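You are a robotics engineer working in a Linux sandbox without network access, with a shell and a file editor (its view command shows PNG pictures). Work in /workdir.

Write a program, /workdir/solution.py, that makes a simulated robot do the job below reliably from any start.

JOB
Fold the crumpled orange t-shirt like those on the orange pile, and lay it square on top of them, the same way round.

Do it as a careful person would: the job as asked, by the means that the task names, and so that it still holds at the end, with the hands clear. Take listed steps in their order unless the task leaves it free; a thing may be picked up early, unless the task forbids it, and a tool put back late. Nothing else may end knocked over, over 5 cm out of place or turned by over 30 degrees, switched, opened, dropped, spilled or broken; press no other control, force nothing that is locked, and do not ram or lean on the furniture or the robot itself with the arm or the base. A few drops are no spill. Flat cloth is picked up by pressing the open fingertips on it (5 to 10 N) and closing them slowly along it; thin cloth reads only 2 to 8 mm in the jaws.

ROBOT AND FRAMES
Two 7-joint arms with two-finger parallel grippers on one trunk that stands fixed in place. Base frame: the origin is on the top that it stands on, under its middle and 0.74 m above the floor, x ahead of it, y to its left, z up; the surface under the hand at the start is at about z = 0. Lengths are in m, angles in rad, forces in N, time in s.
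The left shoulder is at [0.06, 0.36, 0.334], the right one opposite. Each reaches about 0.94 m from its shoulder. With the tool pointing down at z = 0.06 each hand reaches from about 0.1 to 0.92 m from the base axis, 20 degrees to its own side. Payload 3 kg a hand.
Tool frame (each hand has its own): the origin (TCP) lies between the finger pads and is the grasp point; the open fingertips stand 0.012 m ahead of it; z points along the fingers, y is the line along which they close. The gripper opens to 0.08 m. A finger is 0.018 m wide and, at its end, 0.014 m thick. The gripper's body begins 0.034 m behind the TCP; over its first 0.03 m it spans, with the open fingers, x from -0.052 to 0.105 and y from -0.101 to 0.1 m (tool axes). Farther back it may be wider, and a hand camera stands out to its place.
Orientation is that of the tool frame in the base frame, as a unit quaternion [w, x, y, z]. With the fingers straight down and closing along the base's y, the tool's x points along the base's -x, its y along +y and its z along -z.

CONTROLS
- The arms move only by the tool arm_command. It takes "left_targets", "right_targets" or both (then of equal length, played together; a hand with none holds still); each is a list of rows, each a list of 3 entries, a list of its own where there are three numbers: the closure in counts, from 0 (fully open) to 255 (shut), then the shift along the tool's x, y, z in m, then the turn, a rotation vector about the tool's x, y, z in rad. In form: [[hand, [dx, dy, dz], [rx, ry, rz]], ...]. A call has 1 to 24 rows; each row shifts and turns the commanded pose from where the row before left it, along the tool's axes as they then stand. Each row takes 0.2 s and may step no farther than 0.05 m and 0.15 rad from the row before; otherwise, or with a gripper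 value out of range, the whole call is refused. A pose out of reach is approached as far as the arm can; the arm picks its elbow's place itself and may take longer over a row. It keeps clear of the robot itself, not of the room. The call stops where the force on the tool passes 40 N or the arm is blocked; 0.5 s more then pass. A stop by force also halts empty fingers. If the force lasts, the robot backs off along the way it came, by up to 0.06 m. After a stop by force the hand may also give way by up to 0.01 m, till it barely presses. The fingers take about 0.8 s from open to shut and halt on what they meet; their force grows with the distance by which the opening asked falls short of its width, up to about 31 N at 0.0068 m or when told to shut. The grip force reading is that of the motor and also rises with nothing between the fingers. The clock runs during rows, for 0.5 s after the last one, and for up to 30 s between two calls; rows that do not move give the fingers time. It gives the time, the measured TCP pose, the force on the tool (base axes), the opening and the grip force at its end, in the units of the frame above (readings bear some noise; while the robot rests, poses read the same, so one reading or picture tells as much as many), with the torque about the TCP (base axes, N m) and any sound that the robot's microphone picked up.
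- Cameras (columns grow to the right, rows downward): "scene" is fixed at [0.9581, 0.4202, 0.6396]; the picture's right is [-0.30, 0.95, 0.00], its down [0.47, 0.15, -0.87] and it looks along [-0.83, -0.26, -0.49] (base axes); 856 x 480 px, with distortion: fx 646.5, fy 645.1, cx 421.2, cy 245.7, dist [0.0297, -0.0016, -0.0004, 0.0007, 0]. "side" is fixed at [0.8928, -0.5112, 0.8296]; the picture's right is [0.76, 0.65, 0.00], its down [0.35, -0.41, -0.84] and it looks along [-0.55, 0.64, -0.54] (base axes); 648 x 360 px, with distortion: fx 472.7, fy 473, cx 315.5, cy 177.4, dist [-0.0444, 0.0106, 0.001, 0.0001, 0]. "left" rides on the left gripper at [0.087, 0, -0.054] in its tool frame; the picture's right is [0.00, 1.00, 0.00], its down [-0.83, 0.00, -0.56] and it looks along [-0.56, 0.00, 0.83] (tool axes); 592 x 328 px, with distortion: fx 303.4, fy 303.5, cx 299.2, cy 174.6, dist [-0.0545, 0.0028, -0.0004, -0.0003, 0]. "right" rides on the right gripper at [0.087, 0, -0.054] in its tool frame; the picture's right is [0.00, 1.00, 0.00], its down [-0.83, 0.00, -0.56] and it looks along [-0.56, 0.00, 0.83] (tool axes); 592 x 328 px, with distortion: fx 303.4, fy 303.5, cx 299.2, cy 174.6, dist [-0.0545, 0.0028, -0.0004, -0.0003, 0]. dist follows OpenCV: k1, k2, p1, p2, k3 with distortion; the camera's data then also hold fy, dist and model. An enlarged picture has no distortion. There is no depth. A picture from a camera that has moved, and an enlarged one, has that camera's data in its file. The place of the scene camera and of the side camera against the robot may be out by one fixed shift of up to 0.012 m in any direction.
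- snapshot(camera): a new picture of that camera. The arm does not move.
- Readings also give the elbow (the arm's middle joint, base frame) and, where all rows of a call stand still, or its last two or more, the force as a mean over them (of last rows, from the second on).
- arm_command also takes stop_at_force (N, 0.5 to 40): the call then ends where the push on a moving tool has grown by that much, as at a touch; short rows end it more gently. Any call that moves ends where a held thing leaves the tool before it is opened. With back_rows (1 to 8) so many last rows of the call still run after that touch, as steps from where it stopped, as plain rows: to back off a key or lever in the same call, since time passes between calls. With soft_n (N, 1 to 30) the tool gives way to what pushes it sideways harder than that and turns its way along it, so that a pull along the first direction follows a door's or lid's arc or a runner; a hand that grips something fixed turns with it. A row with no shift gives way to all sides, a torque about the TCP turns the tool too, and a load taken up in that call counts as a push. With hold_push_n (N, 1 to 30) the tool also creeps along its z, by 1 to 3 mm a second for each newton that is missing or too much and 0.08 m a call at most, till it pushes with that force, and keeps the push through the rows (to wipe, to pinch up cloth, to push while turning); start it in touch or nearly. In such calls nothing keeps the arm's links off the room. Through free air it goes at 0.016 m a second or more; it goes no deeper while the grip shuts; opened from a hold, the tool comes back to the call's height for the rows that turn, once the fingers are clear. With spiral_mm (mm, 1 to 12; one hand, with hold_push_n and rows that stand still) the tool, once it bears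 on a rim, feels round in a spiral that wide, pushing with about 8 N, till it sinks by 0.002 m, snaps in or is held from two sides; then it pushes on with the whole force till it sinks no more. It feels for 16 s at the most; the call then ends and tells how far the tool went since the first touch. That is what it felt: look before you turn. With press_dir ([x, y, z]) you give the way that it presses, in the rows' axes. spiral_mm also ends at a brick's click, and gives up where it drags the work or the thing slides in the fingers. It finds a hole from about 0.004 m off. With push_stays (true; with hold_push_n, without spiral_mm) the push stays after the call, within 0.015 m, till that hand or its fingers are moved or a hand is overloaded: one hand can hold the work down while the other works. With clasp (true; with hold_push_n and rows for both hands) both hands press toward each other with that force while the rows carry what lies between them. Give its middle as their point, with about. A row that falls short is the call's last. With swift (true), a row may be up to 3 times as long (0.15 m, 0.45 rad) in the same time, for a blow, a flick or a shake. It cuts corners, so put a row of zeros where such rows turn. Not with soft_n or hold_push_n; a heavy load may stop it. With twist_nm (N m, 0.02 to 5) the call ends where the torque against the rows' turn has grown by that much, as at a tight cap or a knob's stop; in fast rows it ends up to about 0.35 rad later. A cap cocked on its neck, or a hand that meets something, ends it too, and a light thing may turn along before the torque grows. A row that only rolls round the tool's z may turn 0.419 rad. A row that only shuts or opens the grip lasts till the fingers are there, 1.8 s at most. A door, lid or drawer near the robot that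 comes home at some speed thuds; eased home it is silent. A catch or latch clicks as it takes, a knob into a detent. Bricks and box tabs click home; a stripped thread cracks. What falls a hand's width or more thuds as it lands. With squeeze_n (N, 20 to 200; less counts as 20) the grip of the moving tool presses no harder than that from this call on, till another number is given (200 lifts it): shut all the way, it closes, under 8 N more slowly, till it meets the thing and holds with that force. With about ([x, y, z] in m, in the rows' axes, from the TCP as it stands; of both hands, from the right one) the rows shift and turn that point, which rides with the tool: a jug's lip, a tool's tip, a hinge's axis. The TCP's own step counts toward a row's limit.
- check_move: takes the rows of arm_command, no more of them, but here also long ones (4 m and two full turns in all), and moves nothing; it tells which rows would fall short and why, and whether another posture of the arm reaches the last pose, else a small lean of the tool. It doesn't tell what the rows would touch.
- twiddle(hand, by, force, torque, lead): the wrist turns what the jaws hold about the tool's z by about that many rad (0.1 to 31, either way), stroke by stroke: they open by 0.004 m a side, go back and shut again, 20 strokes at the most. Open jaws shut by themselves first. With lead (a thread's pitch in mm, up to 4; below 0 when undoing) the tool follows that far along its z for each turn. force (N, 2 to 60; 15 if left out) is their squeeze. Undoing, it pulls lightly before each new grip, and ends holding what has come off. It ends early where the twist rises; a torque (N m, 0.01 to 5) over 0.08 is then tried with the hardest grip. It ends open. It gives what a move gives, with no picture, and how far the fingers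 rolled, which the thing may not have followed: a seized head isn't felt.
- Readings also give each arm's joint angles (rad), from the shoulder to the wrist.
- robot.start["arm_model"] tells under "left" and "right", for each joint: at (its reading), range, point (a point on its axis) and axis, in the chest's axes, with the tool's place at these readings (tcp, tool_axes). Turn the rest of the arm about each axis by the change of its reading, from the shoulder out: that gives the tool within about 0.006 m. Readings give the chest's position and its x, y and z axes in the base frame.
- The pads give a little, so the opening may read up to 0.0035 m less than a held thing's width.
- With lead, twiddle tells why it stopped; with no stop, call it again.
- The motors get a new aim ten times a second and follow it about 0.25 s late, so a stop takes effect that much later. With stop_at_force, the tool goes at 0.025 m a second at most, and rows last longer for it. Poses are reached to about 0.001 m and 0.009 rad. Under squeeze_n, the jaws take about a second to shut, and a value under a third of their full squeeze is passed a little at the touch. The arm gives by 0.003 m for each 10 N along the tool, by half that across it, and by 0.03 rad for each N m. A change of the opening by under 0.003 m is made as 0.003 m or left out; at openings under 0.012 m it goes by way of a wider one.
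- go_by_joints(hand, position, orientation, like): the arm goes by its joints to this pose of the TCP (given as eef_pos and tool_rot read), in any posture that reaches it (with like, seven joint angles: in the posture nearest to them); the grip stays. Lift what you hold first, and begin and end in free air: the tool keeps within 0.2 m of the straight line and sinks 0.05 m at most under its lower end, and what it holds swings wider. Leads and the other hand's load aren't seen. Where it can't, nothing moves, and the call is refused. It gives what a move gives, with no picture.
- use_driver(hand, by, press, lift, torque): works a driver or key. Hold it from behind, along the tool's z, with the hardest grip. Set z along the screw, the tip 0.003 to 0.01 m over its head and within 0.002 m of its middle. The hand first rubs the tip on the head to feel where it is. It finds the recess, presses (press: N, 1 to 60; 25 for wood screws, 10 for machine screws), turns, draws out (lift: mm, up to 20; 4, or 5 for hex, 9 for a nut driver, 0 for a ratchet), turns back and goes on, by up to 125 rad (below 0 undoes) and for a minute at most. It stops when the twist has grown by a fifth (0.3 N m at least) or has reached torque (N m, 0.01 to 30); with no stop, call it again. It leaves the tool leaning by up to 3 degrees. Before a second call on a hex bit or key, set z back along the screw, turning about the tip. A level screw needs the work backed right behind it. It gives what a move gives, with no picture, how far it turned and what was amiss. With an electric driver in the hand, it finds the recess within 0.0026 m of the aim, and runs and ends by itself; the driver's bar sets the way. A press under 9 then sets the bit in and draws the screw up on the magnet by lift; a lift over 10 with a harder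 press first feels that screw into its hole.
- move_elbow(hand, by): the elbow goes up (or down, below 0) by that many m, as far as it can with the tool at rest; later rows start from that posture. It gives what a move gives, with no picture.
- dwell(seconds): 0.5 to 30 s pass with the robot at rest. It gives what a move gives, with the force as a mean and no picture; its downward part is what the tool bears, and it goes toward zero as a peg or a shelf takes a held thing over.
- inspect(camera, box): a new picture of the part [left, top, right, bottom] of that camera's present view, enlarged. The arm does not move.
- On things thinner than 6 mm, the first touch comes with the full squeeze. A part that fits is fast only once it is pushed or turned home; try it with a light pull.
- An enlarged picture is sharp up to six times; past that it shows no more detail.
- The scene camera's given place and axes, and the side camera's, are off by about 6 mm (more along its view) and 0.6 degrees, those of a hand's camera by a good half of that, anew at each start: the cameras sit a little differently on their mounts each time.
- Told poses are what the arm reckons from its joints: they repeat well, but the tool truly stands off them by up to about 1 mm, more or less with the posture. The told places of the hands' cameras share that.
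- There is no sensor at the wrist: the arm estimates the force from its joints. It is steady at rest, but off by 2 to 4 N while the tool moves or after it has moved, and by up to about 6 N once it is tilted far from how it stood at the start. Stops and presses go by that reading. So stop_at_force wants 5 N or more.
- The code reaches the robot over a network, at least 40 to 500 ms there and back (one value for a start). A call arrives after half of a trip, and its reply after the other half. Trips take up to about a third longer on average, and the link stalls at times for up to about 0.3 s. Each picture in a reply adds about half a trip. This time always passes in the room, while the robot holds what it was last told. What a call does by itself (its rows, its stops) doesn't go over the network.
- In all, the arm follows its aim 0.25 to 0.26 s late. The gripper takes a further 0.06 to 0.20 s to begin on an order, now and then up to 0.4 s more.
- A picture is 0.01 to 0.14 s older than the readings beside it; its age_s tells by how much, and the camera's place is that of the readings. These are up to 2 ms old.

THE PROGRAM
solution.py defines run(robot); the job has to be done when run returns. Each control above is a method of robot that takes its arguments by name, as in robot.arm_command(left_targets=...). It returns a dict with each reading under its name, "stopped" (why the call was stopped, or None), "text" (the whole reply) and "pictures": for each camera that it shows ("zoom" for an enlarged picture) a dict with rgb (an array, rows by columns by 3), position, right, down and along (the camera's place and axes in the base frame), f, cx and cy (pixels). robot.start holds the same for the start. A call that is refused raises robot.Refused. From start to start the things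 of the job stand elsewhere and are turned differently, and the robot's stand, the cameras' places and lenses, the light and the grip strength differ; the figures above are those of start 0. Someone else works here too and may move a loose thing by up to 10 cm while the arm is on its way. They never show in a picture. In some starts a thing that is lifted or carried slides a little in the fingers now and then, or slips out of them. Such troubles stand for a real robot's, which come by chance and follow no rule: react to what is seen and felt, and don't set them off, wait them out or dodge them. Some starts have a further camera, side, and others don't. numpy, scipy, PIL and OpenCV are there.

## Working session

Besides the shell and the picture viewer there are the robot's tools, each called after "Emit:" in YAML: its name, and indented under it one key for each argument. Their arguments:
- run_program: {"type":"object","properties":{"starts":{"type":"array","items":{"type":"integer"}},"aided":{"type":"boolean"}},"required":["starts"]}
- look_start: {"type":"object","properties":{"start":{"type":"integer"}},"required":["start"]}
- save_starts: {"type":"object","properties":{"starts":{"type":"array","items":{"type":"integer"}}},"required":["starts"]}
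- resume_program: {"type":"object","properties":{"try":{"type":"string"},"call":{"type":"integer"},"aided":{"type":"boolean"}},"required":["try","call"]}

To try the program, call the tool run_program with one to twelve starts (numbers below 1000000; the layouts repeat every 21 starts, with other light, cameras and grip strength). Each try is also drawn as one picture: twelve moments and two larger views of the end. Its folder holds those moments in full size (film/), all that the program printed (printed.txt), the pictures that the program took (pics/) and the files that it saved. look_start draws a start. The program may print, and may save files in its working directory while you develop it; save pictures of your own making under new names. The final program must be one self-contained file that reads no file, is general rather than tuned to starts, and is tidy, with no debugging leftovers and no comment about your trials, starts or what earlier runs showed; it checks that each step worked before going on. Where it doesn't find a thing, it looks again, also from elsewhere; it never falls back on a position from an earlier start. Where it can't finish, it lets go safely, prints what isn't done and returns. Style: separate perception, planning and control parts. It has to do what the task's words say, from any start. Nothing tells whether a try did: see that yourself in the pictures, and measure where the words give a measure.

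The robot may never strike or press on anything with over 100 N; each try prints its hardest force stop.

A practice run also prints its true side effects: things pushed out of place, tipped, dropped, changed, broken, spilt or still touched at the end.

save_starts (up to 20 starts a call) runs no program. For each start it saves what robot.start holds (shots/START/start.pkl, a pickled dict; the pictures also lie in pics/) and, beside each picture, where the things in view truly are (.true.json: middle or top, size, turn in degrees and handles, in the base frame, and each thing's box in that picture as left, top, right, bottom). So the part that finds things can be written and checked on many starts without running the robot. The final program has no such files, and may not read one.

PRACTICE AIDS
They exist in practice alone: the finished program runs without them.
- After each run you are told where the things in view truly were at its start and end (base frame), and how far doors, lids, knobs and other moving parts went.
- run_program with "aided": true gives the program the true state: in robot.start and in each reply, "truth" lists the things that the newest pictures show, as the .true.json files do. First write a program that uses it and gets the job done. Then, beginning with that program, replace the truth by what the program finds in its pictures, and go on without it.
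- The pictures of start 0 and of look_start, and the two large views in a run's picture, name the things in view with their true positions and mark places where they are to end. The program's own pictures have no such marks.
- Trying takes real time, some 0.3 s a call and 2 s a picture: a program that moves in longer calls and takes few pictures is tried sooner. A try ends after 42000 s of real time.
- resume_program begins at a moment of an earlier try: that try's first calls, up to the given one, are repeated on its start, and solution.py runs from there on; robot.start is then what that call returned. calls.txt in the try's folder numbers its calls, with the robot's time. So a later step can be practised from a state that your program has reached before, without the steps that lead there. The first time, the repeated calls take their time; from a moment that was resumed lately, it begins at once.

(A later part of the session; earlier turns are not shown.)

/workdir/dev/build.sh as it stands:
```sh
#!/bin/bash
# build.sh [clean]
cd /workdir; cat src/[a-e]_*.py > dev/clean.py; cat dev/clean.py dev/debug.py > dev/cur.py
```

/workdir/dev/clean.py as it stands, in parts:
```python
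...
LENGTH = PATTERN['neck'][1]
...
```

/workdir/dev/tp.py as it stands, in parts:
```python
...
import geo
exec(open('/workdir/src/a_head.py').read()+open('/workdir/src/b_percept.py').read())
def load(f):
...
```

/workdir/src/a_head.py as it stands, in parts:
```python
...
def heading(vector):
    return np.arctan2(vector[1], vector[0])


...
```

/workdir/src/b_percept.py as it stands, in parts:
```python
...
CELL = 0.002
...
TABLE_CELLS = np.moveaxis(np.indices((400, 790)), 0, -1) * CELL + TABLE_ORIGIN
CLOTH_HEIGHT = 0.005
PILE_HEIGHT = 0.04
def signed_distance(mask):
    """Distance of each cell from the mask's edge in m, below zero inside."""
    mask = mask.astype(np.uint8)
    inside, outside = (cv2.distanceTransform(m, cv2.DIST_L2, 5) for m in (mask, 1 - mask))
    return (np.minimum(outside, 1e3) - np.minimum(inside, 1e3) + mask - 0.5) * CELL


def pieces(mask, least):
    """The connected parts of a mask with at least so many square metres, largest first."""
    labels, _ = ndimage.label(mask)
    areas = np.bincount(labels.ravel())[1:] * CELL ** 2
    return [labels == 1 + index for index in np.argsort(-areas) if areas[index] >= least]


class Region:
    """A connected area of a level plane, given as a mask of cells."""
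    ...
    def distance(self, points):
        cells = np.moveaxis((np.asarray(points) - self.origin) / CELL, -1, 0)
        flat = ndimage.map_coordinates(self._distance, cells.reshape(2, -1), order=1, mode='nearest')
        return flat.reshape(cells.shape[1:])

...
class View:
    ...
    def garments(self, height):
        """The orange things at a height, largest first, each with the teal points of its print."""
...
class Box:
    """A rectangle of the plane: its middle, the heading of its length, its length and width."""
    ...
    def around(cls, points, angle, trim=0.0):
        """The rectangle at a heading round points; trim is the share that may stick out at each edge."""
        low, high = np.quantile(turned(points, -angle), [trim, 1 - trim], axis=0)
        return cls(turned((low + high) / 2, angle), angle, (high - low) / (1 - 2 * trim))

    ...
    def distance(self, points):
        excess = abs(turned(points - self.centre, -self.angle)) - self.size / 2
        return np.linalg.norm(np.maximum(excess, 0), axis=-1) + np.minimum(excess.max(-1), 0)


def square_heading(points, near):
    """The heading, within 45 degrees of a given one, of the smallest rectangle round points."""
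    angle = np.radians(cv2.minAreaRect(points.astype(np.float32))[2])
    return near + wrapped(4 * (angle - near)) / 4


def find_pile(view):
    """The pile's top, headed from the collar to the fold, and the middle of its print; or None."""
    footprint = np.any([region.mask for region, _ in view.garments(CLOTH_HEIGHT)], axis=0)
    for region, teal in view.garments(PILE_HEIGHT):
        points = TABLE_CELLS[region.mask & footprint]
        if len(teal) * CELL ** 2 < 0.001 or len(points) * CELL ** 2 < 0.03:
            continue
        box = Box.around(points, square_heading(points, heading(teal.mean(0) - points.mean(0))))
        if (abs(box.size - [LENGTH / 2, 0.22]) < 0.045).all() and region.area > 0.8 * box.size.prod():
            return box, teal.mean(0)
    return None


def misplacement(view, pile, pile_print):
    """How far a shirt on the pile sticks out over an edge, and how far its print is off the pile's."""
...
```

```bash
cd /workdir; cat dev/debug.py dev/runlocal.py; cat dev/mock.py
```

```text
# ---- development only
import time as _time, pickle as _pickle
_LOG = open('log.txt', 'w', buffering=1)
def log(*a): print(*a, file=_LOG)
def _r(v, n=3): return np.round(np.asarray(v, float), n).tolist()
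def _wrap(cls, name, show=None):
    old = getattr(cls, name)
    def new(self, *a, **k):
        t = _time.process_time()
        if cls is Job: log('>>', name, 't=%.1f' % self.hands.state['clock'])
        out = old(self, *a, **k)
        if show: log('  ', name, show(self, out, a, k), 'cpu %.1f' % (_time.process_time() - t))
        return out
    setattr(cls, name, new)
def _sent(self, out, a, k):
    s = self.state; T = s.get('truth', []); T = T if isinstance(T, list) else T.get('things', [])
    t = [{k: v for k, v in t.items() if k in ('own_corners', 'neck', 'top_z')} for t in T if t['name'] == 'orange t-shirt']
    return '%d rows t=%.1f real=%.0f %s %s' % (len(a[0]), s['clock'], _time.time() - _T0, 'ok' if out else 'SHORT ' + str(s['stopped'])[:90], k) + ''.join(
        '\n        %s p=%s F=%s w=%.4f q=%s' % (h[0], _r(s[h + '_eef_pos']), _r(s[h + '_wrist_force'], 1), s[h + '_width'], _r(s[h + '_joint angles'], 1)) for h in SIDES if h in a[0][0]) + ('\n        %s' % t if t and _TRUTH else '')
_troubles = RouteFitter._troubles
def _kept(self, poses):
    self.last = _troubles(self, poses); return self.last
RouteFitter._troubles = _kept
def _fit(self, out, a, k):
    tr = self.last[0]
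    return '%s cost %.1f worst %s at leg %.1f' % ('ok' if out else 'NONE', self.route.cost, _r(tr.max(0), 1), self.times[tr.max(1).argmax()])
_T0 = _time.time(); _TRUTH = True; _LIMIT = 5400; _ONCE = True; _FILM = True
_wrap(Hands, '_send', _sent); _wrap(RouteFitter, 'fit', _fit)
_wrap(Hands, 'stretch', lambda s, o, a, k: 'short by %.3f' % o)
_wrap(Job, 'trail', lambda s, o, a, k: 'length %.3f tail %s' % (o[1], _r(o[0].point)))
_wrap(Shirt, '__init__', lambda s, o, a, k: 'area %.2f open %d misfit %.1f uneven %.0f left %d teal %.4f lie %s %s' % (s.region.area / SHIRT.area, s.open, s.misfit * 1e3, s.unevenness() * 1e3, s.left, len(a[1]) * CELL ** 2, _r(s.lie, 2), [(n[0], g, _r(c.point), _r(c.doubt, 1)) for n in ('hem', 'sleeve') for g in (1, -1) for c in [s.corner(n, g)]]))
_wrap(Job, 'survey', lambda s, o, a, k: 'area %.2f' % (o[0].area / SHIRT.area) if o else 'nothing')
_note = Job.note_pile
def _noted(s, *a):
    _note(s, *a); log('   pile %s %.1f %s print %s' % (_r(s.pile.centre), np.degrees(s.pile.angle), _r(s.pile.size), _r(s.pile_print)))
Job.note_pile = _noted
for _n in ('untangle', 'lay_again', 'place', 'fetch'): _wrap(Job, _n)
_wrap(Job, 'tuck', lambda s, o, a, k: 'middle %s up %s' % (_r(a[1]), _r(a[2])))
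_wrap(Job, 'tuck_sides', lambda s, o, a, k: 'strip %s %.1f %s out %.3f widths %s' % (_r(o[1].centre), np.degrees(o[1].angle), _r(o[1].size), o[1].distance(o[0].outline).max(),
      [[int(1e3 * o[0].reach(o[1].point(x, 0), direction(o[1].angle + g * np.pi / 2), 0.01)) for g in (-1, 1)] for x in (-.2, -.1, 0, .1, .18)]))
_wrap(Planner, 'spread', lambda s, o, a, k: '%s %s %s' % ({h: _r(p.point) for h, p in a[0].items()}, a[2].span, _r([a[3].start, a[3].end], 2)))
_wrap(Planner, 'onto_pile', lambda s, o, a, k: '%s %s' % ({h: _r(p.point) for h, p in a[0].items()}, _r(a[1:])))
_misplacement = misplacement
def misplacement(view, pile, pile_print):
    for region, teal in view.garments(PILE_HEIGHT + 0.015):
        if region.distance(pile.centre) < 0:
            p = turned(region.points - pile.centre, -pile.angle)
            log('   TOP edges out (near, right, far, left)', _r(np.r_[-p.min(0), p.max(0)] - np.tile(pile.size / 2, 2)), 'print', _r(teal.mean(0) - pile_print) if len(teal) else None, len(teal) * CELL ** 2)
    return _misplacement(view, pile, pile_print)
_advance = Job.advance
def _limited(self):
    if _time.time() - _T0 > _LIMIT: raise SystemExit
    return _advance(self)
Job.advance = _limited
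def zoom(robot, point, half=0.17):
    for camera in ('scene', 'side'):
        try:
            if camera not in _CAMS: _CAMS[camera] = robot.start.get('pictures', {}).get(camera) or robot.snapshot(camera=camera)['pictures'][camera]
            p = _CAMS[camera]; u, v = project(p, np.array(point, float)); s = p['f'] * half / np.linalg.norm(np.array(point) - p['position']); H, W = p['rgb'].shape[:2]
            robot.inspect(camera=camera, box=[int(max(u - s, 0)), int(max(v - s * .65, 0)), int(min(u + s, W - 1)), int(min(v + s * .65, H - 1))])
        except Exception as e: log('zoom failed', str(e)[:60])
_CAMS = {}
_check = Job.check_pile
def _checked(self):
    out = _check(self); log('   check', out)
    if _FILM: zoom(self.hands.robot, at(self.pile.centre, 0.05), 0.22)
    if out and _ONCE: print('check:', out); raise SystemExit
    return out
Job.check_pile = _checked
_run = run
def run(robot):
    try: _run(robot)
    except SystemExit: print('stopped early')
import sys,os,time,shutil,traceback,contextlib,importlib.util,argparse
os.environ['OMP_NUM_THREADS']=os.environ['OPENBLAS_NUM_THREADS']='1'
sys.path.insert(0,os.path.dirname(os.path.abspath(__file__)))
import mock,pickle,cv2; cv2.setNumThreads(1)
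ap=argparse.ArgumentParser(); ap.add_argument('seeds',nargs='+',type=int); ap.add_argument('-f',default='/workdir/dev/cur.py'); ap.add_argument('-k',default='{}'); ap.add_argument('-o',default='/workdir/local'); a=ap.parse_args()
src=open(a.f).read()
def one(seed):
    out=f'{a.o}/{seed}'; shutil.rmtree(out,ignore_errors=True); os.makedirs(out+'/pics'); os.chdir(out); t=time.time()
    r=mock.Robot(seed,out,**eval(a.k)); ns={'__name__':'solution'}; err=''
    with open('printed.txt','w',buffering=1) as f, contextlib.redirect_stdout(f):
        try: exec(compile(src,a.f,'exec'),ns); ns['run'](r)
        except Exception: err=traceback.format_exc()[-600:]; print(err)
    r.wait(1); r.frames.append(r.overview()); r.film(); open('warn.txt','w').write('\n'.join(r.warn)); pickle.dump((r.c.x,r.frames),open('end.pkl','wb'))
    last=open('printed.txt').read().strip().split('\n')[-1][:100]
    print(seed,'sim %.0fs busy %.0fs real %.0fs'%(r.t,getattr(r,'busy',0),time.time()-t),r.verdict(),'warn',len(r.warn),'|',last,err,flush=True)
if len(a.seeds)==1: one(a.seeds[0])
else:
    import multiprocessing as mp
    with mp.Pool(2) as p: list(p.imap_unordered(one,a.seeds))
"""Rough local stand-in for the robot: kinematic arms, XPBD cloth, simple renderer."""
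import numpy as np, cv2, os, pickle, time, json
from scipy.spatial.transform import Rotation as Rot
from cloth import *; import kin, geo
SIDES=('left','right'); HERE=os.path.dirname(os.path.abspath(__file__))
CAM_P=np.array([0.087,0,-0.054]); CAM_R=np.array([[0,1,0],[-0.8266,0,-0.5628],[-0.5628,0,0.8266]])
CORN=np.array([[x,y,-.034] for x in(-.025,.025) for y in(-.1,0,.1)]+[[.105,0,-.04]])
PILES=[(.32,.53),(.37,.48),(.37,.58),(.37,.38),(.32,.38),(.32,.48),(.37,.38),(.37,.48),(.37,.48),(.37,.38),(.32,.38),(.32,.33),(.37,.43),(.37,.58),(.37,.48),(.37,.38),(.37,.38),(.37,.38),(.37,.38),(.37,.38),(.27,.53)]
def boxmesh(c,R,H,n=2):
    V=[];T=[];g=np.linspace(-1,1,n+1)
    for ax in range(3):
        for sg in(-1,1):
            o=len(V)
            for a in g:
                for b in g: V.append(np.roll([sg,a,b],ax))
            for i in range(n):
                for j in range(n): k=o+i*(n+1)+j; T+=[[k,k+1,k+n+1],[k+1,k+n+2,k+n+1]]
    return c+(np.array(V)*H)@R.T,np.array(T)
def capmesh(a,b,r):
    d=b-a; L=np.linalg.norm(d); z=d/max(L,1e-9); x=np.cross(z,[0.3,0.5,0.8]); x/=np.linalg.norm(x); y=np.cross(z,x)
    prof=[(-r,0),(-.7*r,.7*r),(0,r),(L/3,r),(2*L/3,r),(L,r),(L+.7*r,.7*r),(L+r,0)]; an=np.arange(10)*np.pi/5
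    V=np.concatenate([a+z*h+q*(np.outer(np.cos(an),x)+np.outer(np.sin(an),y)) for h,q in prof])
    return V,np.array([t for i in range(7) for j in range(10) for t in([i*10+j,i*10+(j+1)%10,i*10+10+j],[i*10+(j+1)%10,i*10+10+(j+1)%10,i*10+10+j])])
def heap(seed,c):
    f=f'{HERE}/heaps/{seed}_{c.n}.npy'
    if os.path.exists(f): return np.load(f)
    rs=np.random.RandomState(seed); B=f32([box([0,0,-0.02],np.eye(3),[2,2,0.02],0.0015,0.6)]); k=rs.randint(c.n); p0=c.x[k,:3].copy()
    c.w[k]=0; ph=rs.rand(4)*6.3
    for i in range(520):
        t=i/100; z=min(t*0.45,0.7) if t<2.4 else max(0.06,0.7-(t-2.4)*0.3); a=np.clip(t-2,0,1)*0.05
        c.tgt[k,:3]=[p0[0]+a*np.sin(3*t+ph[0]),p0[1]+a*np.sin(2.3*t+ph[1]),z+0.003]
        if i==460: c.w[k]=1
        c.step(B)
    x=c.x.copy(); x[:,:2]-=x[:,:2].mean(0); os.makedirs(HERE+'/heaps',exist_ok=True); np.save(f,x); return x
FLIP={'right':np.array([1,1,1,-1,1,-1,1.]),'left':np.array([-1,1,-1,-1,-1,-1,-1.])}; OFF=np.array([0,0,0,0,0,np.pi,np.pi/4])
def reading(k,q): return (q-OFF)*FLIP[k]
RANGE=[[-2.86234,2.86234],[-1.72788,1.72788],[-2.86234,2.86234],[0.10472,3.03687],[-2.86234,2.86234],[-0.57596,3.12414],[-3.64774,2.07694]]
def arm_model(k,q):
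    p,R,P,Z=kin.fk(k,q); o=[0,0,.334]
    return dict(at=reading(k,q).tolist(),range=RANGE,point=(P-o).tolist(),axis=(Z*FLIP[k][:,None]).tolist(),tcp=(p-o).tolist(),tool_axes=R.T.tolist())
def track(k,q,p,R):
    p0,R0,_,_=kin.fk(k,q); w=kin.logR(R0.T@R); n=int(max(np.linalg.norm(p-p0)/.02,np.linalg.norm(w)/.08))+1
    for i in range(1,n+1):
        g,G=p0+(p-p0)*i/n,R0@Rot.from_rotvec(w*i/n).as_matrix()
        for _ in range(3):
            a,A,P,Z=kin.fk(k,q); e=np.r_[g-a,kin.logR(G@A.T)]; J=np.vstack([np.cross(Z,a-P).T,Z.T]); q=np.clip(q+J.T@np.linalg.solve(J@J.T+1e-4*np.eye(6),e),kin.LO+(k=='left')*np.eye(7)[6]*np.pi/2,np.minimum(kin.HI,[9,9,9,-.47,9,9,9])+(k=='left')*np.eye(7)[6]*np.pi/2)
    a,A,_,_=kin.fk(k,q); return q,np.linalg.norm(a-p),np.linalg.norm(kin.logR(R@A.T))
class Robot:
    class Refused(Exception): pass
    def __init__(s,seed,out=None,flat=None,trouble=False,**kw):
        rs=s.rs=np.random.RandomState(seed+1000); s.out=out; s.trouble=trouble; s.frames=[]; s.warn=[]; s.calls=0; s.npic=0
        px,py=PILES[seed%21]; s.pile=np.array([px,py]); s.pile_yaw=np.radians(1); s.table=(px-0.43,px+0.37,py-1.06,py+0.14)
        kw.setdefault('bendk',np.exp(rs.uniform(np.log(.012),np.log(.033)))); c=s.c=Cloth(**kw); a=rs.rand()*6.28; ctr=[px+rs.uniform(-.07,.03),py-rs.uniform(.35,.44),0]
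        if flat is None: x=heap(seed%40,c)[:,:3]
        else: ctr=[flat[0],flat[1],0]; a=flat[2]; x=(s.c.rest-[0,0.245,0])*([1,1,.0015] if flat[3] else [-1,1,-.0015])+[0,0,.003]
        c.x[:,:3]=Rot.from_euler('z',a).apply(x)+ctr; c.v[:]=0
        s.t=0; s.ticks=0; s.trip=rs.uniform(.04,.5); s.strength=rs.uniform(15,34); s.cast=rs.uniform(.8,1.1)*rs.uniform(.94,1.06,3); s.H={}
        for k,y in zip(SIDES,(py-0.12,py-0.6)):
            p=np.array([rs.uniform(.45,.6),y,rs.uniform(.27,.37)]); R=np.diag([-1.,1,-1])
            s.H[k]=dict(cp=p.copy(),cR=R.copy(),p=p.copy(),R=R.copy(),m=p.copy(),mR=R.copy(),q=kin.ik(k,p,R)[0],w=0.08,cw=0.08,held=None,F=np.zeros(3),bias=rs.randn(3),
                        ep=rs.randn(3)*0.002,eR=Rot.from_rotvec(rs.randn(3)*0.0035).as_matrix(),ap=p.copy(),aR=R.copy())
        s.tex=s.texture(); s.start=s.reply(); s.start['pictures']={}; s.start.update({'arm_model':{k:arm_model(k,s.H[k]['q']) for k in SIDES},'chest position':[0,0,.334],'chest axes':np.eye(3).tolist()}); s.cpu=time.process_time()
    def texture(s):
        D=s.c.D; u,v=np.meshgrid(np.arange(-400,400)/1000,np.arange(0,600)/1000); tex=[]
        n=cv2.GaussianBlur(np.random.RandomState(0).randn(*u.shape),(0,0),1.5)*0.15+1
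        for sd in(1,-1):
            im=np.ones(u.shape+(3,))*[186,94,38]*n[...,None]; dep=D['front'] if sd>0 else D['back']
            e=np.hypot(u/(D['neck'][0]+.015),(v-D['neck'][1])/(dep+.015)); im[(e<1)&(e>.9)]*=.8; im[np.abs(v-.016)<.002]*=.85
            if sd>0:
                r=np.hypot(u,v-D['print_y']); im[r<.058]=(205,205,190); im[r<.043]=(50,88,90); im[r<.019]=(205,205,190); im[r<.007]=(50,88,90)
            tex.append(im)
        return f32(tex)
    def render(s,cam,W,Ht):
        c=s.c; ms=[(c.x[:,:3],c.T,None)]
        for k,h in s.H.items():
            p,R=h['p'],h['R']
            for i,(a,b,r) in enumerate(kin.capsules(k,h['q'])[:9]): ms.append(capmesh(a,b,r)+((200,200,200),))
            ms.append(boxmesh(p+R@[0,0,-.066],R,[.03,.1,.032],4)+((200,200,200),))
            for sg in(-1,1): ms+=[boxmesh(p+R@[0,sg*(h['w']/2+.007),.001],R,[.009,.007,.011])+((50,48,46),),boxmesh(p+R@[0,sg*(h['w']/2+.016),-.02],R,[.01,.008,.018])+((160,163,160),)]
            if np.linalg.norm(cam['position']-p-R@CAM_P)>.02: ms.append(boxmesh(p+R@CAM_P,R,[.016]*3)+((30,30,30),))
        for a,b,r in kin.POLE: ms.append(capmesh(a,b,r)+((55,55,65),))
        PR=Rot.from_euler('z',s.pile_yaw).as_matrix(); ms.append(boxmesh(np.r_[s.pile,.0205],PR,[.116,.1,.0205],6)+((186,94,38),))
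        V=np.concatenate([m[0] for m in ms]); o=np.cumsum([0]+[len(m[0]) for m in ms]); T=i32(np.concatenate([m[1]+k for m,k in zip(ms,o)])); part=np.concatenate([[i]*len(m[1]) for i,m in enumerate(ms)])
        uv=geo.project(cam,V); z=(V-cam['position'])@cam['along']; iz=np.where((z>.012)&(uv[:,0]>-9e3),1/np.maximum(z,1e-3),-1)
        out=np.zeros((Ht*W,4),np.float32); ids=np.full(Ht*W,-1,np.int32); raster(v4(np.c_[uv,iz]),T,len(T),W,Ht,out,ids,0)
        U,Vv=np.meshgrid(np.arange(W),np.arange(Ht)); x=(U.ravel()-cam['cx'])/cam['f']; y=(Vv.ravel()-cam['cy'])/cam['f']
        if 'dist' in cam:
            k=1
            for _ in range(4): k=1+cam['dist'][0]*(x*x+y*y)/k**2
            x,y=x/k,y/k
        ray=np.outer(x,cam['right'])+np.outer(y,cam['down'])+cam['along']; d=np.where(ray[:,2]<-1e-3,-cam['position'][2]/np.minimum(ray[:,2],-1e-3),1e3); G=cam['position']+ray*d[:,None]
        tb=s.table; on=(G[:,0]>tb[0])&(G[:,0]<tb[1])&(G[:,1]>tb[2])&(G[:,1]<tb[3]); im=np.where(on[:,None],[155.,157,148],[52.,88,54]); depth=np.where(on,d,3.)
        m=(ids>=0)&(out[:,2]*depth>.999); t=T[ids[m]]; b=np.c_[1-out[m,0]-out[m,1],out[m,:2]]; pt=part[ids[m]]; depth[m]=1/out[m,2]
        N=np.cross(V[t[:,1]]-V[t[:,0]],V[t[:,2]]-V[t[:,0]]); N/=np.linalg.norm(N,axis=1,keepdims=True)+1e-12; back=(N*ray[m]).sum(1)>0; N*=-np.sign((N*ray[m]).sum(1))[:,None]
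        col=np.array([q[2] or (0,0,0) for q in ms],float)[pt]; cl=pt==0; r=(c.rest[t[cl]]*b[cl][...,None]).sum(1)
        col[cl]=s.tex[(c.side[ids[m][cl]]<0)*1 if c.layers==2 else back[cl]*1,np.clip(r[:,1]*1000,0,599).astype(int),np.clip(r[:,0]*1000+400,0,799).astype(int)]
        pl=(pt==len(ms)-1)&(N[:,2]>.9); r=((V[t[pl]]*b[pl][...,None]).sum(1)-np.r_[s.pile,0])@PR
        col[pl]=s.tex[0,np.clip((c.D['neck'][1]-.116-r[:,0])*1000,0,599).astype(int),(r[:,1]*1000+400).astype(int)]
        im[m]=col*(.62+.38*N@[.25,.15,.956])[:,None]; im=f32(im.reshape(Ht,W,3)); depth=f32(depth.reshape(Ht,W))
        ao=np.clip((depth-cv2.GaussianBlur(np.minimum(depth,3),(0,0),4))/.03,0,1)*(depth<2.9); im*=(1-.35*ao)[...,None]
        return im
    def picture(s,k,box_=None):
        h=s.H[k]; mk=lambda p,R:dict(position=h['p']+h['R']@p,**dict(zip(('right','down','along'),R@h['R'].T)))
        lens=dict(f=303.4,fy=303.4,cx=299.2,cy=174.6,dist=np.array([-.0545,0,0,0,0]),model='radial')
        if box_ is not None:
            l,t,r,b=box_; z=min(592/(r-l),328/(b-t))*.97; lens=dict(f=303.4*z,cx=296-((l+r)/2-299.2)*z,cy=164-((t+b)/2-174.6)*z)
        im=s.render({**mk(CAM_P+h['ep'],CAM_R@h['eR']),**lens},592,328); im=cv2.GaussianBlur(im,(0,0),.9)*s.cast+s.rs.randn(328,592,1)*2
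        pic={**mk(CAM_P,CAM_R),**lens,'rgb':np.clip(im,0,255).astype(np.uint8),'age_s':.03}; return pic
    def overview(s):
        p=np.array([1.35,-0.35,1.05]); a=np.array([.35,0,.17])-p; a/=np.linalg.norm(a); r=np.cross(a,[0,0,1]); r/=np.linalg.norm(r)
        im=np.clip(s.render(dict(position=p,right=r,down=np.cross(a,r),along=a,f=330,cx=140,cy=115),280,230),0,255).astype(np.uint8)
        cv2.putText(im,'%d %.0fs'%(s.calls,s.t),(2,12),0,.45,(255,255,0),1); return im
    def reply(s,stopped=None):
        d=dict(stopped=stopped,text='',clock=round(s.t,1),pictures={}); c=s.c
        for k,h in s.H.items():
            q=Rot.from_matrix(h['R']).as_quat(); d[k+'_eef_pos']=list(map(float,h['p'].round(4))); d[k+'_tool_rot']=list(map(float,q[[3,0,1,2]].round(3)))
            d[k+'_wrist_force']=d[k+'_mean force']=list(map(float,(h['F']+h['bias']+s.rs.randn(3)*.8).round(1))); d[k+'_width']=round(h['w'],4); d[k+'_gripper_force']=s.strength if h['cw']<h['w']+1e-4<.02 else 0.1
            d[k+'_joint angles']=list(reading(k,h['q']).round(3))
        P=lambda k:list(map(float,c.x[c.marks[k],:3].round(3)))
        d['truth']=[dict(name='orange t-shirt',own_corners=[P('hem-'),P('hem+'),P('tip+'),P('tip-')],neck=list(map(float,((c.x[c.marks['neck+']]+c.x[c.marks['neck-']])[:3]/2).round(3))))]
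        s.cpu=time.process_time(); return d
    def note(s,m): s.warn.append('call %d t=%.1f: %s'%(s.calls,s.t,m))
    def tick(s,push=()):
        c=s.c; tb=s.table; B=[box([(tb[0]+tb[1])/2,(tb[2]+tb[3])/2,-.02],np.eye(3),[(tb[1]-tb[0])/2,(tb[3]-tb[2])/2,.02],.0015,c.mu_table),
           box(np.r_[s.pile,.0205],Rot.from_euler('z',s.pile_yaw).as_matrix(),[.108,.094,.0125],.009,.6),box([0,0,.3],np.eye(3),[0.005,0.005,.3],.045,.3)]
        B+=[box([.05,y,.2],np.eye(3),[.015,.005,.2],.07,.3) for y in(-.36,.36)]; active=False
        for k,h in s.H.items():
            p0=h['p'].copy()
            for a,b in(('m','ap'),('p','m')): h[a]=h[a]+(h[b]-h[a])*.085
            for a,b in(('mR','aR'),('R','mR')):
                w=kin.logR(h[a].T@h[b])
                if w@w>1e-10: h[a]=h[a]@Rot.from_rotvec(w*.085).as_matrix()
            p,R=h['p'],h['R']; low=p[2]+.012*R[2,2]-.009*abs(R[2,0])-(h['w']/2+.012)*abs(R[2,1]); fl=s.floor(p); h['press']=0
            cor=p+CORN@R.T
            if s.ticks%10==0 and any(q[2]<s.floor(q) for q in cor): s.note(k+' hand body hits at %s'%p.round(2))
            if low<fl: p[2]+=fl-low; h['press']=(p[2]-h['ap'][2])*3300
            if h['cw']<.012 and h['held'] is None and h['w']>.012:
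                L=(c.x[:,:3]-p)@R; i=np.flatnonzero((abs(L[:,0])<.0105)&(abs(L[:,1])<h['w']/2+.011)&(L[:,2]>-.03)&(L[:,2]<.0145)&(c.w>0)); L=L[i]; E=L.copy()
                if len(i):
                    mid,half=(L[:,1].max()+L[:,1].min())/2,np.ptp(L[:,1])/2; E[:,1]=.002*(L[:,1]-mid)/max(half,.005); E[:,2]=np.maximum(-.03,np.minimum(L[:,2],.0095)-.85*np.maximum(0,half-.008-abs(L[:,1]-mid)))
                h['held']=[i,L,E,h['w']]; c.w[i]=0; h['stop']=min(.012,.002+.0004*len(i)) if len(i) else 0
            if h['held'] is not None and h['cw']>h['w']+.002: s.drop(h); h['held']=None
            h['w']+=np.clip(max(h['cw'],h.get('stop',0) if h['held'] is not None else 0)-h['w'],-.001,.001)
            if h['held'] is not None and len(h['held'][0]):
                i,L,E,w0=h['held']; f=np.clip((w0-h['w'])/(w0-h['stop']),0,1); c.tgt[i,:3]=p+(L+(E-L)*f)@R.T; active=True; h['F']=h['F']*.8+.2*c.f[i,:3].sum(0)
                if f>=1 and np.linalg.norm(h['F'])>s.strength*.9 and not h['press']: s.note(k+' torn out'); s.drop(h)
                elif s.trouble and p[2]>.15 and s.rs.rand()<.00012: s.note(k+' slipped'); s.drop(h)
            else: h['F']=np.zeros(3)
            mv=(p-p0)/10; near=np.linalg.norm(c.x[:,:3]-p,axis=1).min()<.13; active|=near
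            if near: B+=[box(p0+R@[0,0,-.066],R,[.02,.09,.022],.011,.3,mv),box(p0+R@[0,0,-.18],R,[.01,.01,.06],.04,.3,mv),box(p0+R@[.07,0,-.06],R,[.025,.005,.005],.011,.3,mv)]+[box(p0+R@[0,sg*(h['w']/2+.009),-.016],R,[.004,.002,.017],.005,.3,mv) for sg in(-1,1)]
        c.calm=0 if active or np.percentile(np.abs(c.v[:,:3]).max(1),99)>.01 else c.calm+1
        if c.calm<20: c.step(f32(B)); s.busy=getattr(s,'busy',0)+.01
        s.t+=.01; s.ticks+=1
    def drop(s,h): i=h['held'][0]; s.c.w[i]=1; h['held'][0]=i[:0]; h['stop']=0
    def floor(s,p):
        tb=s.table
        if not(tb[0]<p[0]<tb[1] and tb[2]<p[1]<tb[3]): return -1
        return .041 if (abs(p[:2]-s.pile)<[.122,.1075]).all() else .0005
    def wait(s,t):
        for _ in range(int(round(t*100))): s.tick()
    def begin(s):
        if s.c.x[:,2].max()<-.3 or np.ptp(s.c.x[:,:3],axis=0).max()<.08 or s.t>400: raise RuntimeError('shirt lost or time up')
        s.calls+=1; s.wait(min(30,time.process_time()-s.cpu)+s.trip/2)
    def end(s,stopped=None):
        s.wait(s.trip/2)
        if s.out: s.frames.append(s.overview())
        return s.reply(stopped)
    def arm_command(s,left_targets=None,right_targets=None,swift=False,stop_at_force=None,hold_push_n=None,squeeze_n=None,push_stays=None):
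        rows={k:r for k,r in zip(SIDES,(left_targets,right_targets)) if r is not None}; n=len(next(iter(rows.values()))); lim=3 if swift else 1
        json.dumps(rows)
        for r in rows.values():
            if len(r)!=n or not 1<=n<=24 or any(not 0<=g<=255 or np.linalg.norm(d)>.05*lim or np.linalg.norm(w)>(max(.419,.15*lim) if abs(w[0])+abs(w[1])<1e-9 else .15*lim) for g,d,w in r) or swift and hold_push_n: raise s.Refused('bad rows')
        s.begin(); stopped=None; short=False; F0={k:s.H[k]['F'].copy() for k in rows}
        for i in range(n):
            old={};T=.2
            for k,r in rows.items():
                h=s.H[k]; g,d,w=r[i]; old[k]=(h['ap'].copy(),h['aR'].copy()); h['cp']=h['cp']+h['cR']@d; h['cR']=h['cR']@Rot.from_rotvec(w).as_matrix()
                q,e,er=track(k,h['q'],h['cp'],h['cR']); T=max(T,np.abs(q-h['q']).max()/2.2); h['q']=q; h['goal']=kin.fk(k,q)[:2] if e>.003 or er>.02 else (h['cp'].copy(),h['cR'].copy())
                if e>.006 or er>.05: short=True; h['cp'],h['cR']=h['goal'][0].copy(),h['goal'][1].copy(); s.note('%s short by %.3f m %.2f rad at %s q=%s'%(k,e,er,h['cp'].round(2),q.round(1)))
                cw=.08*(1-g/255)
                if abs(cw-h['cw'])>1e-4 and np.abs(np.r_[d,w]).max()<1e-6: T=max(T,abs(cw-h['w'])/.1+.2)
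                h['cw']=cw
                if stop_at_force: T=max(T,np.linalg.norm(d)/.025)
            g=kin.clearance(s.H['left']['q'],s.H['right']['q'])
            if g[0]<.005: s.note('clearance %.3f %s %s L%s R%s'%(g[0],g[1],g[2],s.H['left']['cp'].round(2),s.H['right']['cp'].round(2)))
            m=int(round(T*100))
            for j in range(1,m+1):
                for k in rows:
                    h=s.H[k]; p,R=old[k]
                    if hold_push_n and h.get('press',0)<hold_push_n: dz=h['cR'][:,2]*(.00016 if not h.get('press') else .00005); p+=dz; h['cp']=h['cp']+dz; h['goal']=(h['goal'][0]+dz,h['goal'][1])
                    h['ap']=p+(h['goal'][0]-p)*j/m; h['aR']=R@Rot.from_rotvec(kin.logR(R.T@h['goal'][1])*j/m).as_matrix()
                s.tick()
                if stop_at_force and any(np.linalg.norm(s.H[k]['F']-F0[k])+s.H[k]['press']>stop_at_force for k in rows): stopped='touch'
                if any(s.H[k]['press']>40 for k in rows): stopped='force'; s.note('pressed 40 N')
                if stopped: break
            if stopped:
                for k in rows: h=s.H[k]; h['cp']=h['p'].copy(); h['cR']=h['R'].copy(); h['ap']=h['p'].copy(); h['aR']=h['R'].copy()
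                break
            if short: break
        s.wait(.5); return s.end(stopped)
    def check_move(s,**kw): return dict(text='',stopped=None)
    def move_elbow(s,hand,by):
        s.begin(); h=s.H[hand]; h['q']=kin.ik(hand,h['cp'],h['cR'],np.r_[h['q'][:2],h['q'][2]*.5,h['q'][3:]],80,.1)[0]; s.wait(1.5); return s.end()
    def go_by_joints(s,hand,position,orientation,like=None):
        json.dumps([position,orientation,like]); s.begin(); h=s.H[hand]; R=Rot.from_quat(np.roll(orientation,-1)).as_matrix(); p=np.array(position)
        q,e,er=kin.ik(hand,p,R,np.array(like)*FLIP[hand]+OFF,80,0)
        if e>.003: raise s.Refused('no posture')
        h['q']=q; h['cp'],h['cR'],h['ap'],h['aR']=p.copy(),R.copy(),p.copy(),R.copy(); s.wait(1.5); return s.end()
    def dwell(s,seconds): s.begin(); s.wait(seconds); return s.end()
    def shot(s,name,k,box_=None):
        s.begin(); pic=s.picture(k,box_); s.wait(s.trip); s.npic+=1
        if s.out: cv2.imwrite(f'{s.out}/pics/{s.calls:03d}_{name}.png',pic['rgb'][:,:,::-1]); json.dump({a:np.asarray(b).tolist() for a,b in pic.items() if a!='rgb'},open(f'{s.out}/pics/{s.calls:03d}_{name}.json','w'))
        r=s.reply(); r['pictures']={name:pic}; return r
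    def snapshot(s,camera): return s.shot(camera,camera if camera in SIDES else 'left')
    def inspect(s,camera,box): return s.shot('zoom',camera,box)
    def verdict(s):
        c=s.c; P=(c.x[:,:2]-s.pile)@Rot.from_euler('z',s.pile_yaw).as_matrix()[:2,:2]; lo,hi=P.min(0),P.max(0); edge=np.r_[lo+[.122,.1075],hi-[.122,.1075]]
        neck=(P[c.marks['neck+']]+P[c.marks['neck-']])/2; k=np.argmin(np.linalg.norm(c.rest-[0,c.D['print_y']+.08,1],axis=1)); top=c.x[np.linalg.norm(P-P[k],axis=1)<.012,2].max()-c.x[k,2]
        if c.layers==1: top=max(0,top-.003)+(c.N[k,2]<.5)
        return dict(ok=bool(np.abs(edge).max()<.025 and np.abs(hi-lo-[.244,.215]).max()<.025 and top<.003 and abs(neck[1])<.025 and neck[0]<-.08),edges=(edge*1000).round().astype(int).tolist(),neck=(neck*1000).round().astype(int).tolist(),top=round(float(top),3),zmax=round(float(c.x[:,2].max()),3))
    def film(s,name='film',cols=7,first=0,most=35):
        F=s.frames[first:]; F=[F[int(i)] for i in np.linspace(0,len(F)-1,min(most,len(F)))]; F+=[F[0]*0]*(-len(F)%cols)
        cv2.imwrite(f'{s.out}/{name}.png',np.vstack([np.hstack(F[i:i+cols]) for i in range(0,len(F),cols)])[:,:,::-1])
```

```bash
cd /workdir; dev/build.sh; time timeout 560 python3 dev/runlocal.py 4 11 20 1 -k "dict(bendk=.006,layers=1,h=.014)"; for s in 4 11 20 1; do echo == $s; sort local/$s/printed.txt | uniq -c | head; done
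```

```text
11 sim 402s busy 310s real 331s {'ok': False, 'edges': [156, -520, 216, -291], 'neck': [90, -533], 'top': 0.0, 'zmax': 0.042} warn 0 | RuntimeError: shirt lost or time up shot(camera,camera if camera in SIDES else 'left')
                                   ~~~~~~^^^^^^^^^^^^^^^^^^^^^^^^^^^^^^^^^^^^^^^^^^^^^^
  File "/workdir/dev/mock.py", line 211, in shot
    s.begin(); pic=s.picture(k,box_); s.wait(s.trip); s.npic+=1
    ~~~~~~~^^
  File "/workdir/dev/mock.py", line 162, in begin
    if s.c.x[:,2].max()<-.3 or np.ptp(s.c.x[:,:3],axis=0).max()<.08 or s.t>400: raise RuntimeError('shirt lost or time up')
                                                                                ^^^^^^^^^^^^^^^^^^^^^^^^^^^^^^^^^^^^^^^^^^^
RuntimeError: shirt lost or time up

4 sim 240s busy 233s real 423s {'ok': False, 'edges': [193, -330, -7, -501], 'neck': [88, -414], 'top': 1.005, 'zmax': 0.094} warn 0 | RuntimeError: shirt lost or time up tate = self.robot.arm_command(**targets, **options)
                 ~~~~~~~~~~~~~~~~~~~~~~^^^^^^^^^^^^^^^^^^^^^^
  File "/workdir/dev/mock.py", line 173, in arm_command
    s.begin(); stopped=None; short=False; F0={k:s.H[k]['F'].copy() for k in rows}
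    ~~~~~~~^^
  File "/workdir/dev/mock.py", line 162, in begin
    if s.c.x[:,2].max()<-.3 or np.ptp(s.c.x[:,:3],axis=0).max()<.08 or s.t>400: raise RuntimeError('shirt lost or time up')
                                                                                ^^^^^^^^^^^^^^^^^^^^^^^^^^^^^^^^^^^^^^^^^^^
RuntimeError: shirt lost or time up

== 4
      1 
      1                                                                                 ^^^^^^^^^^^^^^^^^^^^^^^^^^^^^^^^^^^^^^^^^^^
      1                  ~~~~~~~~~~~~~~~~~~~~~~^^^^^^^^^^^^^^^^^^^^^^
      1     if s.c.x[:,2].max()<-.3 or np.ptp(s.c.x[:,:3],axis=0).max()<.08 or s.t>400: raise RuntimeError('shirt lost or time up')
      1     s.begin(); stopped=None; short=False; F0={k:s.H[k]['F'].copy() for k in rows}
      1     ~~~~~~~^^
      1   File "/workdir/dev/mock.py", line 162, in begin
      1   File "/workdir/dev/mock.py", line 173, in arm_command
      1 RuntimeError: shirt lost or time up
      1 Trying again: the arms cannot follow the route
== 11
      1 
      1                                                                                 ^^^^^^^^^^^^^^^^^^^^^^^^^^^^^^^^^^^^^^^^^^^
      1                                    ~~~~~~^^^^^^^^^^^^^^^^^^^^^^^^^^^^^^^^^^^^^^^^^^^^^^
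      1     if s.c.x[:,2].max()<-.3 or np.ptp(s.c.x[:,:3],axis=0).max()<.08 or s.t>400: raise RuntimeError('shirt lost or time up')
      1     s.begin(); pic=s.picture(k,box_); s.wait(s.trip); s.npic+=1
      1     ~~~~~~~^^
      1   File "/workdir/dev/mock.py", line 162, in begin
      1   File "/workdir/dev/mock.py", line 211, in shot
      1 RuntimeError: shirt lost or time up
      1 shot(camera,camera if camera in SIDES else 'left')
== 20
== 1
real	9m20.023s
user	0m0.949s
sys	0m0.316s
```

```bash
cd /workdir; for s in 11 4; do echo == $s; grep -v -E "^        |_send|fit ok|pile \[" local/$s/log.txt | cut -c1-230 | head -70; sort local/$s/printed.txt | uniq -c | grep -E "Trying|Start"; done
```

```text
== 11
>> survey t=0.0
   survey area 0.19 cpu 4.3
>> untangle t=2.0
>> trail t=2.0
   trail length 0.446 tail [0.449, -0.24] cpu 10.3
>> trail t=20.1
   trail length 0.577 tail [0.465, -0.11] cpu 12.2
   spread {'left': [0.465, -0.11]} 0.55 [[0.26, -0.1], [0.61, -0.1]] cpu 0.0
   stretch short by 0.000 cpu 2.5
>> survey t=57.1
   survey area 0.64 cpu 1.9
   __init__ area 0.64 open 0 misfit 3.4 uneven 68 left -1 teal 0.0042 lie [0.5, 0.04, 4.06, 2.18, 0.13, 0.01, -0.02, -0.17] [('h', 1, [0.31, -0.12], 21.2), ('h', -1, [0.624, 0.176], 0.3), ('s', 1, [0.62, -0.368], 0.1), ('s', -1, [
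>> lay_again t=59.0
   spread {'left': [0.319, 0.013], 'right': [0.607, -0.351]} 0.47 [[0.26, -0.07], [0.66, -0.07]] cpu 0.0
   stretch short by 0.000 cpu 1.4
>> survey t=81.4
   survey area 0.72 cpu 1.6
   __init__ area 0.72 open 0 misfit 3.1 uneven 132 left -1 teal 0.0000 lie [0.33, -0.04, 4.63, 1.61, 0.34, 0.01, 0.0, 0.01] [('h', 1, [0.316, -0.184], 0.8), ('h', -1, [0.354, 0.128], 0.6), ('s', 1, [0.658, -0.324], 0.2), ('s', -1,
>> lay_again t=81.4
   spread {'left': [0.367, 0.111], 'right': [0.336, -0.174]} 0.312 [[0.16, -0.05], [0.66, -0.05]] cpu 0.0
   stretch short by 0.000 cpu 0.8
>> survey t=104.2
   survey area 0.83 cpu 1.1
   __init__ area 0.83 open 0 misfit 8.9 uneven 81 left 1 teal 0.0043 lie [0.67, -0.05, 1.52, 1.83, 0.4, -0.0, 0.02, 0.14] [('h', 1, [0.672, 0.112], 0.7), ('h', -1, [0.662, -0.192], 1.0), ('s', 1, [0.336, 0.194], 2.3), ('s', -1, [0
>> lay_again t=108.0
   spread {'left': [0.655, 0.098], 'right': [0.647, -0.176]} 0.312 [[0.16, -0.05], [0.66, -0.05]] cpu 0.0
   stretch short by 0.000 cpu 0.9
>> survey t=129.0
   survey area 0.83 cpu 1.1
   __init__ area 0.83 open 0 misfit 8.7 uneven 62 left -1 teal 0.0043 lie [0.64, -0.06, 4.92, 1.46, 0.05, -0.0, -0.01, -0.01] [('h', 1, [0.684, -0.214], 1.0), ('h', -1, [0.606, 0.122], 22.7), ('s', 1, [0.34, -0.26], 2.7), ('s', -1
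>> lay_again t=130.9
   spread {'left': [0.355, 0.171], 'right': [0.346, -0.239]} 0.47 [[0.26, -0.07], [0.66, -0.07]] cpu 0.0
   stretch short by 0.000 cpu 1.1
>> survey t=151.2
   survey area 0.65 cpu 1.4
   __init__ area 0.65 open 0 misfit 5.3 uneven 110 left -1 teal 0.0000 lie [0.37, -0.06, 4.69, 1.6, 0.32, 0.05, -0.0, -0.02] [('h', 1, [0.37, -0.238], 0.2), ('h', -1, [0.382, 0.074], 2.5), ('s', 1, [0.702, -0.292], 1.8), ('s', -1,
>> lay_again t=153.1
   spread {'left': [0.399, 0.06], 'right': [0.384, -0.221]} 0.312 [[0.16, -0.05], [0.66, -0.05]] cpu 0.0
   stretch short by 0.000 cpu 1.0
>> survey t=174.6
   survey area 0.74 cpu 1.4
   __init__ area 0.74 open 0 misfit 9.5 uneven 103 left -1 teal 0.0042 lie [0.59, -0.04, 4.87, 1.41, 0.09, -0.0, 0.0, -0.13] [('h', 1, [0.614, -0.198], 26.2), ('h', -1, [0.57, 0.15], 35.4), ('s', 1, [0.384, -0.228], 3.5), ('s', -1
>> lay_again t=176.5
>> untangle t=176.5
>> trail t=176.5
   trail length 0.476 tail [0.456, -0.209] cpu 9.4
>> trail t=196.1
   trail length 0.463 tail [0.428, -0.221] cpu 12.3
   spread {'left': [0.428, -0.221]} 0.55 [[0.26, -0.1], [0.61, -0.1]] cpu 0.0
   stretch short by 0.000 cpu 4.6
>> survey t=235.8
   survey area 0.52 cpu 1.8
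   __init__ area 0.52 open 0 misfit 8.8 uneven 47 left 1 teal 0.0000 lie [0.45, -0.17, 5.09, 1.08, 0.21, 0.02, 0.05, 0.38] [('h', 1, [0.494, -0.282], 3.1), ('h', -1, [0.386, -0.008], 3.7), ('s', 1, [0.404, -0.194], 1.5), ('s', -1,
>> lay_again t=237.7
   spread {'left': [0.407, -0.016], 'right': [0.508, -0.265]} 0.312 [[0.42, 0.17], [0.42, -0.34]] cpu 0.0
   stretch short by 0.000 cpu 1.7
>> survey t=261.7
   survey area 0.72 cpu 1.6
   __init__ area 0.72 open 0 misfit 7.3 uneven 159 left 1 teal 0.0000 lie [0.43, -0.24, 1.38, 1.68, 0.16, -0.0, 0.0, -0.11] [('h', 1, [0.518, -0.008], 21.6), ('h', -1, [0.402, -0.416], 6.9), ('s', 1, [0.452, 0.06], 1.1), ('s', -1,
>> lay_again t=263.6
   spread {'left': [0.454, 0.038], 'right': [0.444, -0.397]} 0.47 [[0.26, -0.07], [0.66, -0.07]] cpu 0.0
   stretch short by 0.000 cpu 1.5
>> survey t=284.6
   survey area 0.49 cpu 1.5
   __init__ area 0.49 open 0 misfit 4.4 uneven 38 left -1 teal 0.0000 lie [0.63, -0.31, 5.91, 0.32, 0.05, 0.09, -0.04, -0.13] [('h', 1, [0.67, -0.318], 0.2), ('h', -1, [0.478, -0.27], 1.0), ('s', 1, [0.484, -0.046], 8.5), ('s', -1
>> lay_again t=284.6
   spread {'left': [0.488, -0.251], 'right': [0.658, -0.299]} 0.312 [[0.16, -0.05], [0.66, -0.05]] cpu 0.0
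   stretch short by 0.074 cpu 1.9
>> survey t=309.8
   survey area 0.61 cpu 4.2
== 4
>> survey t=0.0
   survey area 0.26 cpu 2.8
>> untangle t=1.9
>> trail t=1.9
   trail length 0.478 tail [0.387, -0.155] cpu 9.1
>> trail t=19.9
   trail length 0.477 tail [0.349, -0.165] cpu 10.7
   spread {'left': [0.349, -0.165]} 0.55 [[0.26, -0.05], [0.61, -0.05]] cpu 0.0
   stretch short by 0.000 cpu 4.9
>> survey t=53.8
   survey area 0.34 cpu 3.0
>> untangle t=55.6
>> trail t=55.6
   trail length 0.336 tail [0.346, -0.316] cpu 10.5
>> trail t=72.5
   trail length 0.404 tail [0.389, -0.223] cpu 11.3
>> trail t=87.7
   trail length 0.372 tail [0.43, -0.262] cpu 8.5
>> trail t=102.2
   trail length 0.372 tail [0.4, -0.263] cpu 8.4
>> trail t=116.2
   trail length 0.395 tail [0.416, -0.238] cpu 10.4
   spread {'left': [0.416, -0.238]} 0.55 [[0.26, -0.05], [0.61, -0.05]] cpu 0.0
   stretch short by 0.107 cpu 6.4
>> survey t=148.9
   survey area 0.28 cpu 4.4
>> untangle t=150.7
>> trail t=150.7
   trail length 0.388 tail [0.439, -0.247] cpu 14.3
>> trail t=168.4
   trail length 0.346 tail [0.418, -0.284] cpu 12.2
>> trail t=183.0
   trail length 0.280 tail [0.384, -0.355] cpu 16.3
>> trail t=199.0
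   trail length 0.242 tail [0.426, -0.392] cpu 16.5
>> trail t=215.5
   trail length 0.289 tail [0.427, -0.601] cpu 51.8
   spread {'left': [0.427, -0.601]} 0.55 [[0.26, -0.05], [0.61, -0.05]] cpu 0.0
   fit NONE cost 9605.3 worst [26.8, 37.6, 16.7, 0.0, 0.0, 5.2, 0.0, 14.1] at leg 4.0 cpu 5.3
>> survey t=238.8
      1 Trying again: the arms cannot follow the route
```

```bash
cd /workdir; python3 - <<'E'
p='src/b_percept.py'; s=open(p).read()
old=s[s.index('def find_pile(view):'):s.index('def misplacement(')]
new='''def lumps(region, radius=0.075):
    """A region, and then those of its parts that hang together only by narrow necks."""
    yield region
    for core in pieces(signed_distance(region.mask) < -radius, least=0):
        yield Region(region.mask & (signed_distance(core) < radius + 2 * CELL))


def find_pile(view):
    """The pile's top, headed from the collar to the fold, and the middle of its print; or None."""
    footprint = np.any([region.mask for region, _ in view.garments(CLOTH_HEIGHT)], axis=0)
    for whole, prints in view.garments(PILE_HEIGHT):
        for region in lumps(whole):
            points, teal = TABLE_CELLS[region.mask & footprint], prints[region.distance(prints) < 0.01]
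            if len(teal) * CELL ** 2 < 0.001 or len(points) * CELL ** 2 < 0.03:
                continue
            box = Box.around(points, square_heading(points, heading(teal.mean(0) - points.mean(0))))
            if (abs(box.size - [LENGTH / 2, 0.21]) < 0.04).all() and region.area > 0.8 * box.size.prod():
                return box, teal.mean(0)
    return None


'''
open(p,'w').write(s.replace(old,new))
E
dev/build.sh; time timeout 400 python3 dev/runlocal.py 3 -k "dict(bendk=.006,layers=1,h=.014,flat=(.44,0,1.5708,True))";  grep -v -E "^        |_send" local/3/log.txt | cut -c1-250 | head -60; cat local/3/printed.txt | head
```

```text
3 sim 84s busy 45s real 62s {'ok': False, 'edges': [11, -13, 5, 34], 'neck': [-110, 5], 'top': 0.0, 'zmax': 0.095} warn 0 | stopped early 
>> survey t=0.0
   fit ok cost 0.0 worst [0.0, 0.0, 0.0, 0.0, 0.0, 0.0] at leg 0.5 cpu 0.1
   pile [0.38, 0.377] 1.7 [0.243, 0.219] print [0.436, 0.386]
   survey area 0.97 cpu 2.1
   __init__ area 0.97 open 1 misfit 3.2 uneven 13 left 1 teal 0.0043 lie [0.69, 0.0, 1.57, 0.0, 1.0, 0.03, 0.0, 0.0] [('h', 1, [0.686, 0.168], 0.8), ('h', -1, [0.682, -0.168], 0.1), ('s', 1, [0.312, 0.234], 3.5), ('s', -1, [0.334, -0.258], 0.7)] cpu 
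>> tuck_sides t=1.9
>> tuck t=1.9
   fit ok cost 0.7 worst [0.0, 0.1, 0.0, 0.0, 0.0, 0.0, 0.0, 0.0] at leg 8.0 cpu 2.1
   fit ok cost 0.0 worst [0.0, 0.0, 0.0, 0.0, 0.0, 0.0, 0.0, 0.0] at leg 0.3 cpu 2.0
   tuck middle [0.389, 0.004] up [-1.0, 0.008] cpu 12.7
>> survey t=23.7
   pile [0.373, 0.384] 0.7 [0.235, 0.203] print [0.436, 0.386]
   survey area 0.72 cpu 1.9
>> tuck t=23.7
   fit ok cost 0.0 worst [0.0, 0.0, 0.0, 0.0, 0.0, 0.0, 0.0, 0.0] at leg 0.3 cpu 2.5
   fit ok cost 2.6 worst [0.2, 0.9, 0.1, 0.0, 0.0, 0.0, 0.0, 0.5] at leg 9.0 cpu 1.3
   tuck middle [0.388, -0.019] up [-1.0, 0.008] cpu 13.7
>> survey t=44.8
   pile [0.374, 0.384] 0.6 [0.234, 0.203] print [0.436, 0.386]
   survey area 0.51 cpu 2.3
   tuck_sides strip [0.455, -0.004] 180.3 [0.454, 0.198] out 0.012 widths [[95, 94], [95, 100], [98, 97], [98, 99], [99, 98]] cpu 30.6
>> place t=48.7
   fit ok cost 0.0 worst [0.0, 0.0, 0.0, 0.0, 0.0, 0.0, 0.0, 0.0] at leg 0.5 cpu 0.1
   pile [0.369, 0.384] 0.8 [0.235, 0.2] print [0.43, 0.385]
   onto_pile {'left': [0.455, 0.068], 'right': [0.456, -0.076]} [0.0, 0.0] cpu 0.0
   fit ok cost 0.5 worst [0.0, 0.0, 0.0, 0.0, 0.0, 0.0, 0.0, 0.1] at leg 11.0 cpu 1.4
   TOP edges out (near, right, far, left) [-0.005, 0.014, 0.006, 0.031] print [-0.01, -0.0] 0.003156
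   check on the pile it sticks out by 0.027 m and its print is off by 0.010 m
zoom failed 'scene'
zoom failed 'side'
check: on the pile it sticks out by 0.027 m and its print is off by 0.010 m
stopped early
real	1m3.567s
user	1m1.318s
sys	0m1.124s
```

```bash
cd /workdir; ls runs | tr '\n' ' '; echo; for d in runs/009* runs/008*; do echo $d $(grep -o "t=[0-9.]* real=[0-9]*" $d/log.txt | tail -1); done
```

```text
003_start0 004_start1 004_start10 004_start11 004_start2 004_start20 004_start3 004_start4 004_start5 004_start6 004_start7 004_start8 004_start9 005_start0 005_start14 005_start16 005_start18 005_start2 005_start9 006_start0 006_start1 006_start2 006_start20 006_start7 006_start8 007_start1 007_start11 007_start12 007_start3 007_start4 007_start9 008_start0 008_start1 008_start2 008_start20 009_start0 009_start1 009_start11 009_start12 009_start3 009_start4 010_start3 011_start12 012_start3 013_start3 014_start3 
runs/009_start0 t=229.1 real=5271
runs/009_start1 t=235.6 real=5197
runs/009_start11 t=97.2 real=2968
runs/009_start12 t=234.5 real=5035
runs/009_start3 t=211.8 real=4714
runs/009_start4 t=278.8 real=4991
runs/008_start0
runs/008_start1
runs/008_start2
runs/008_start20
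```

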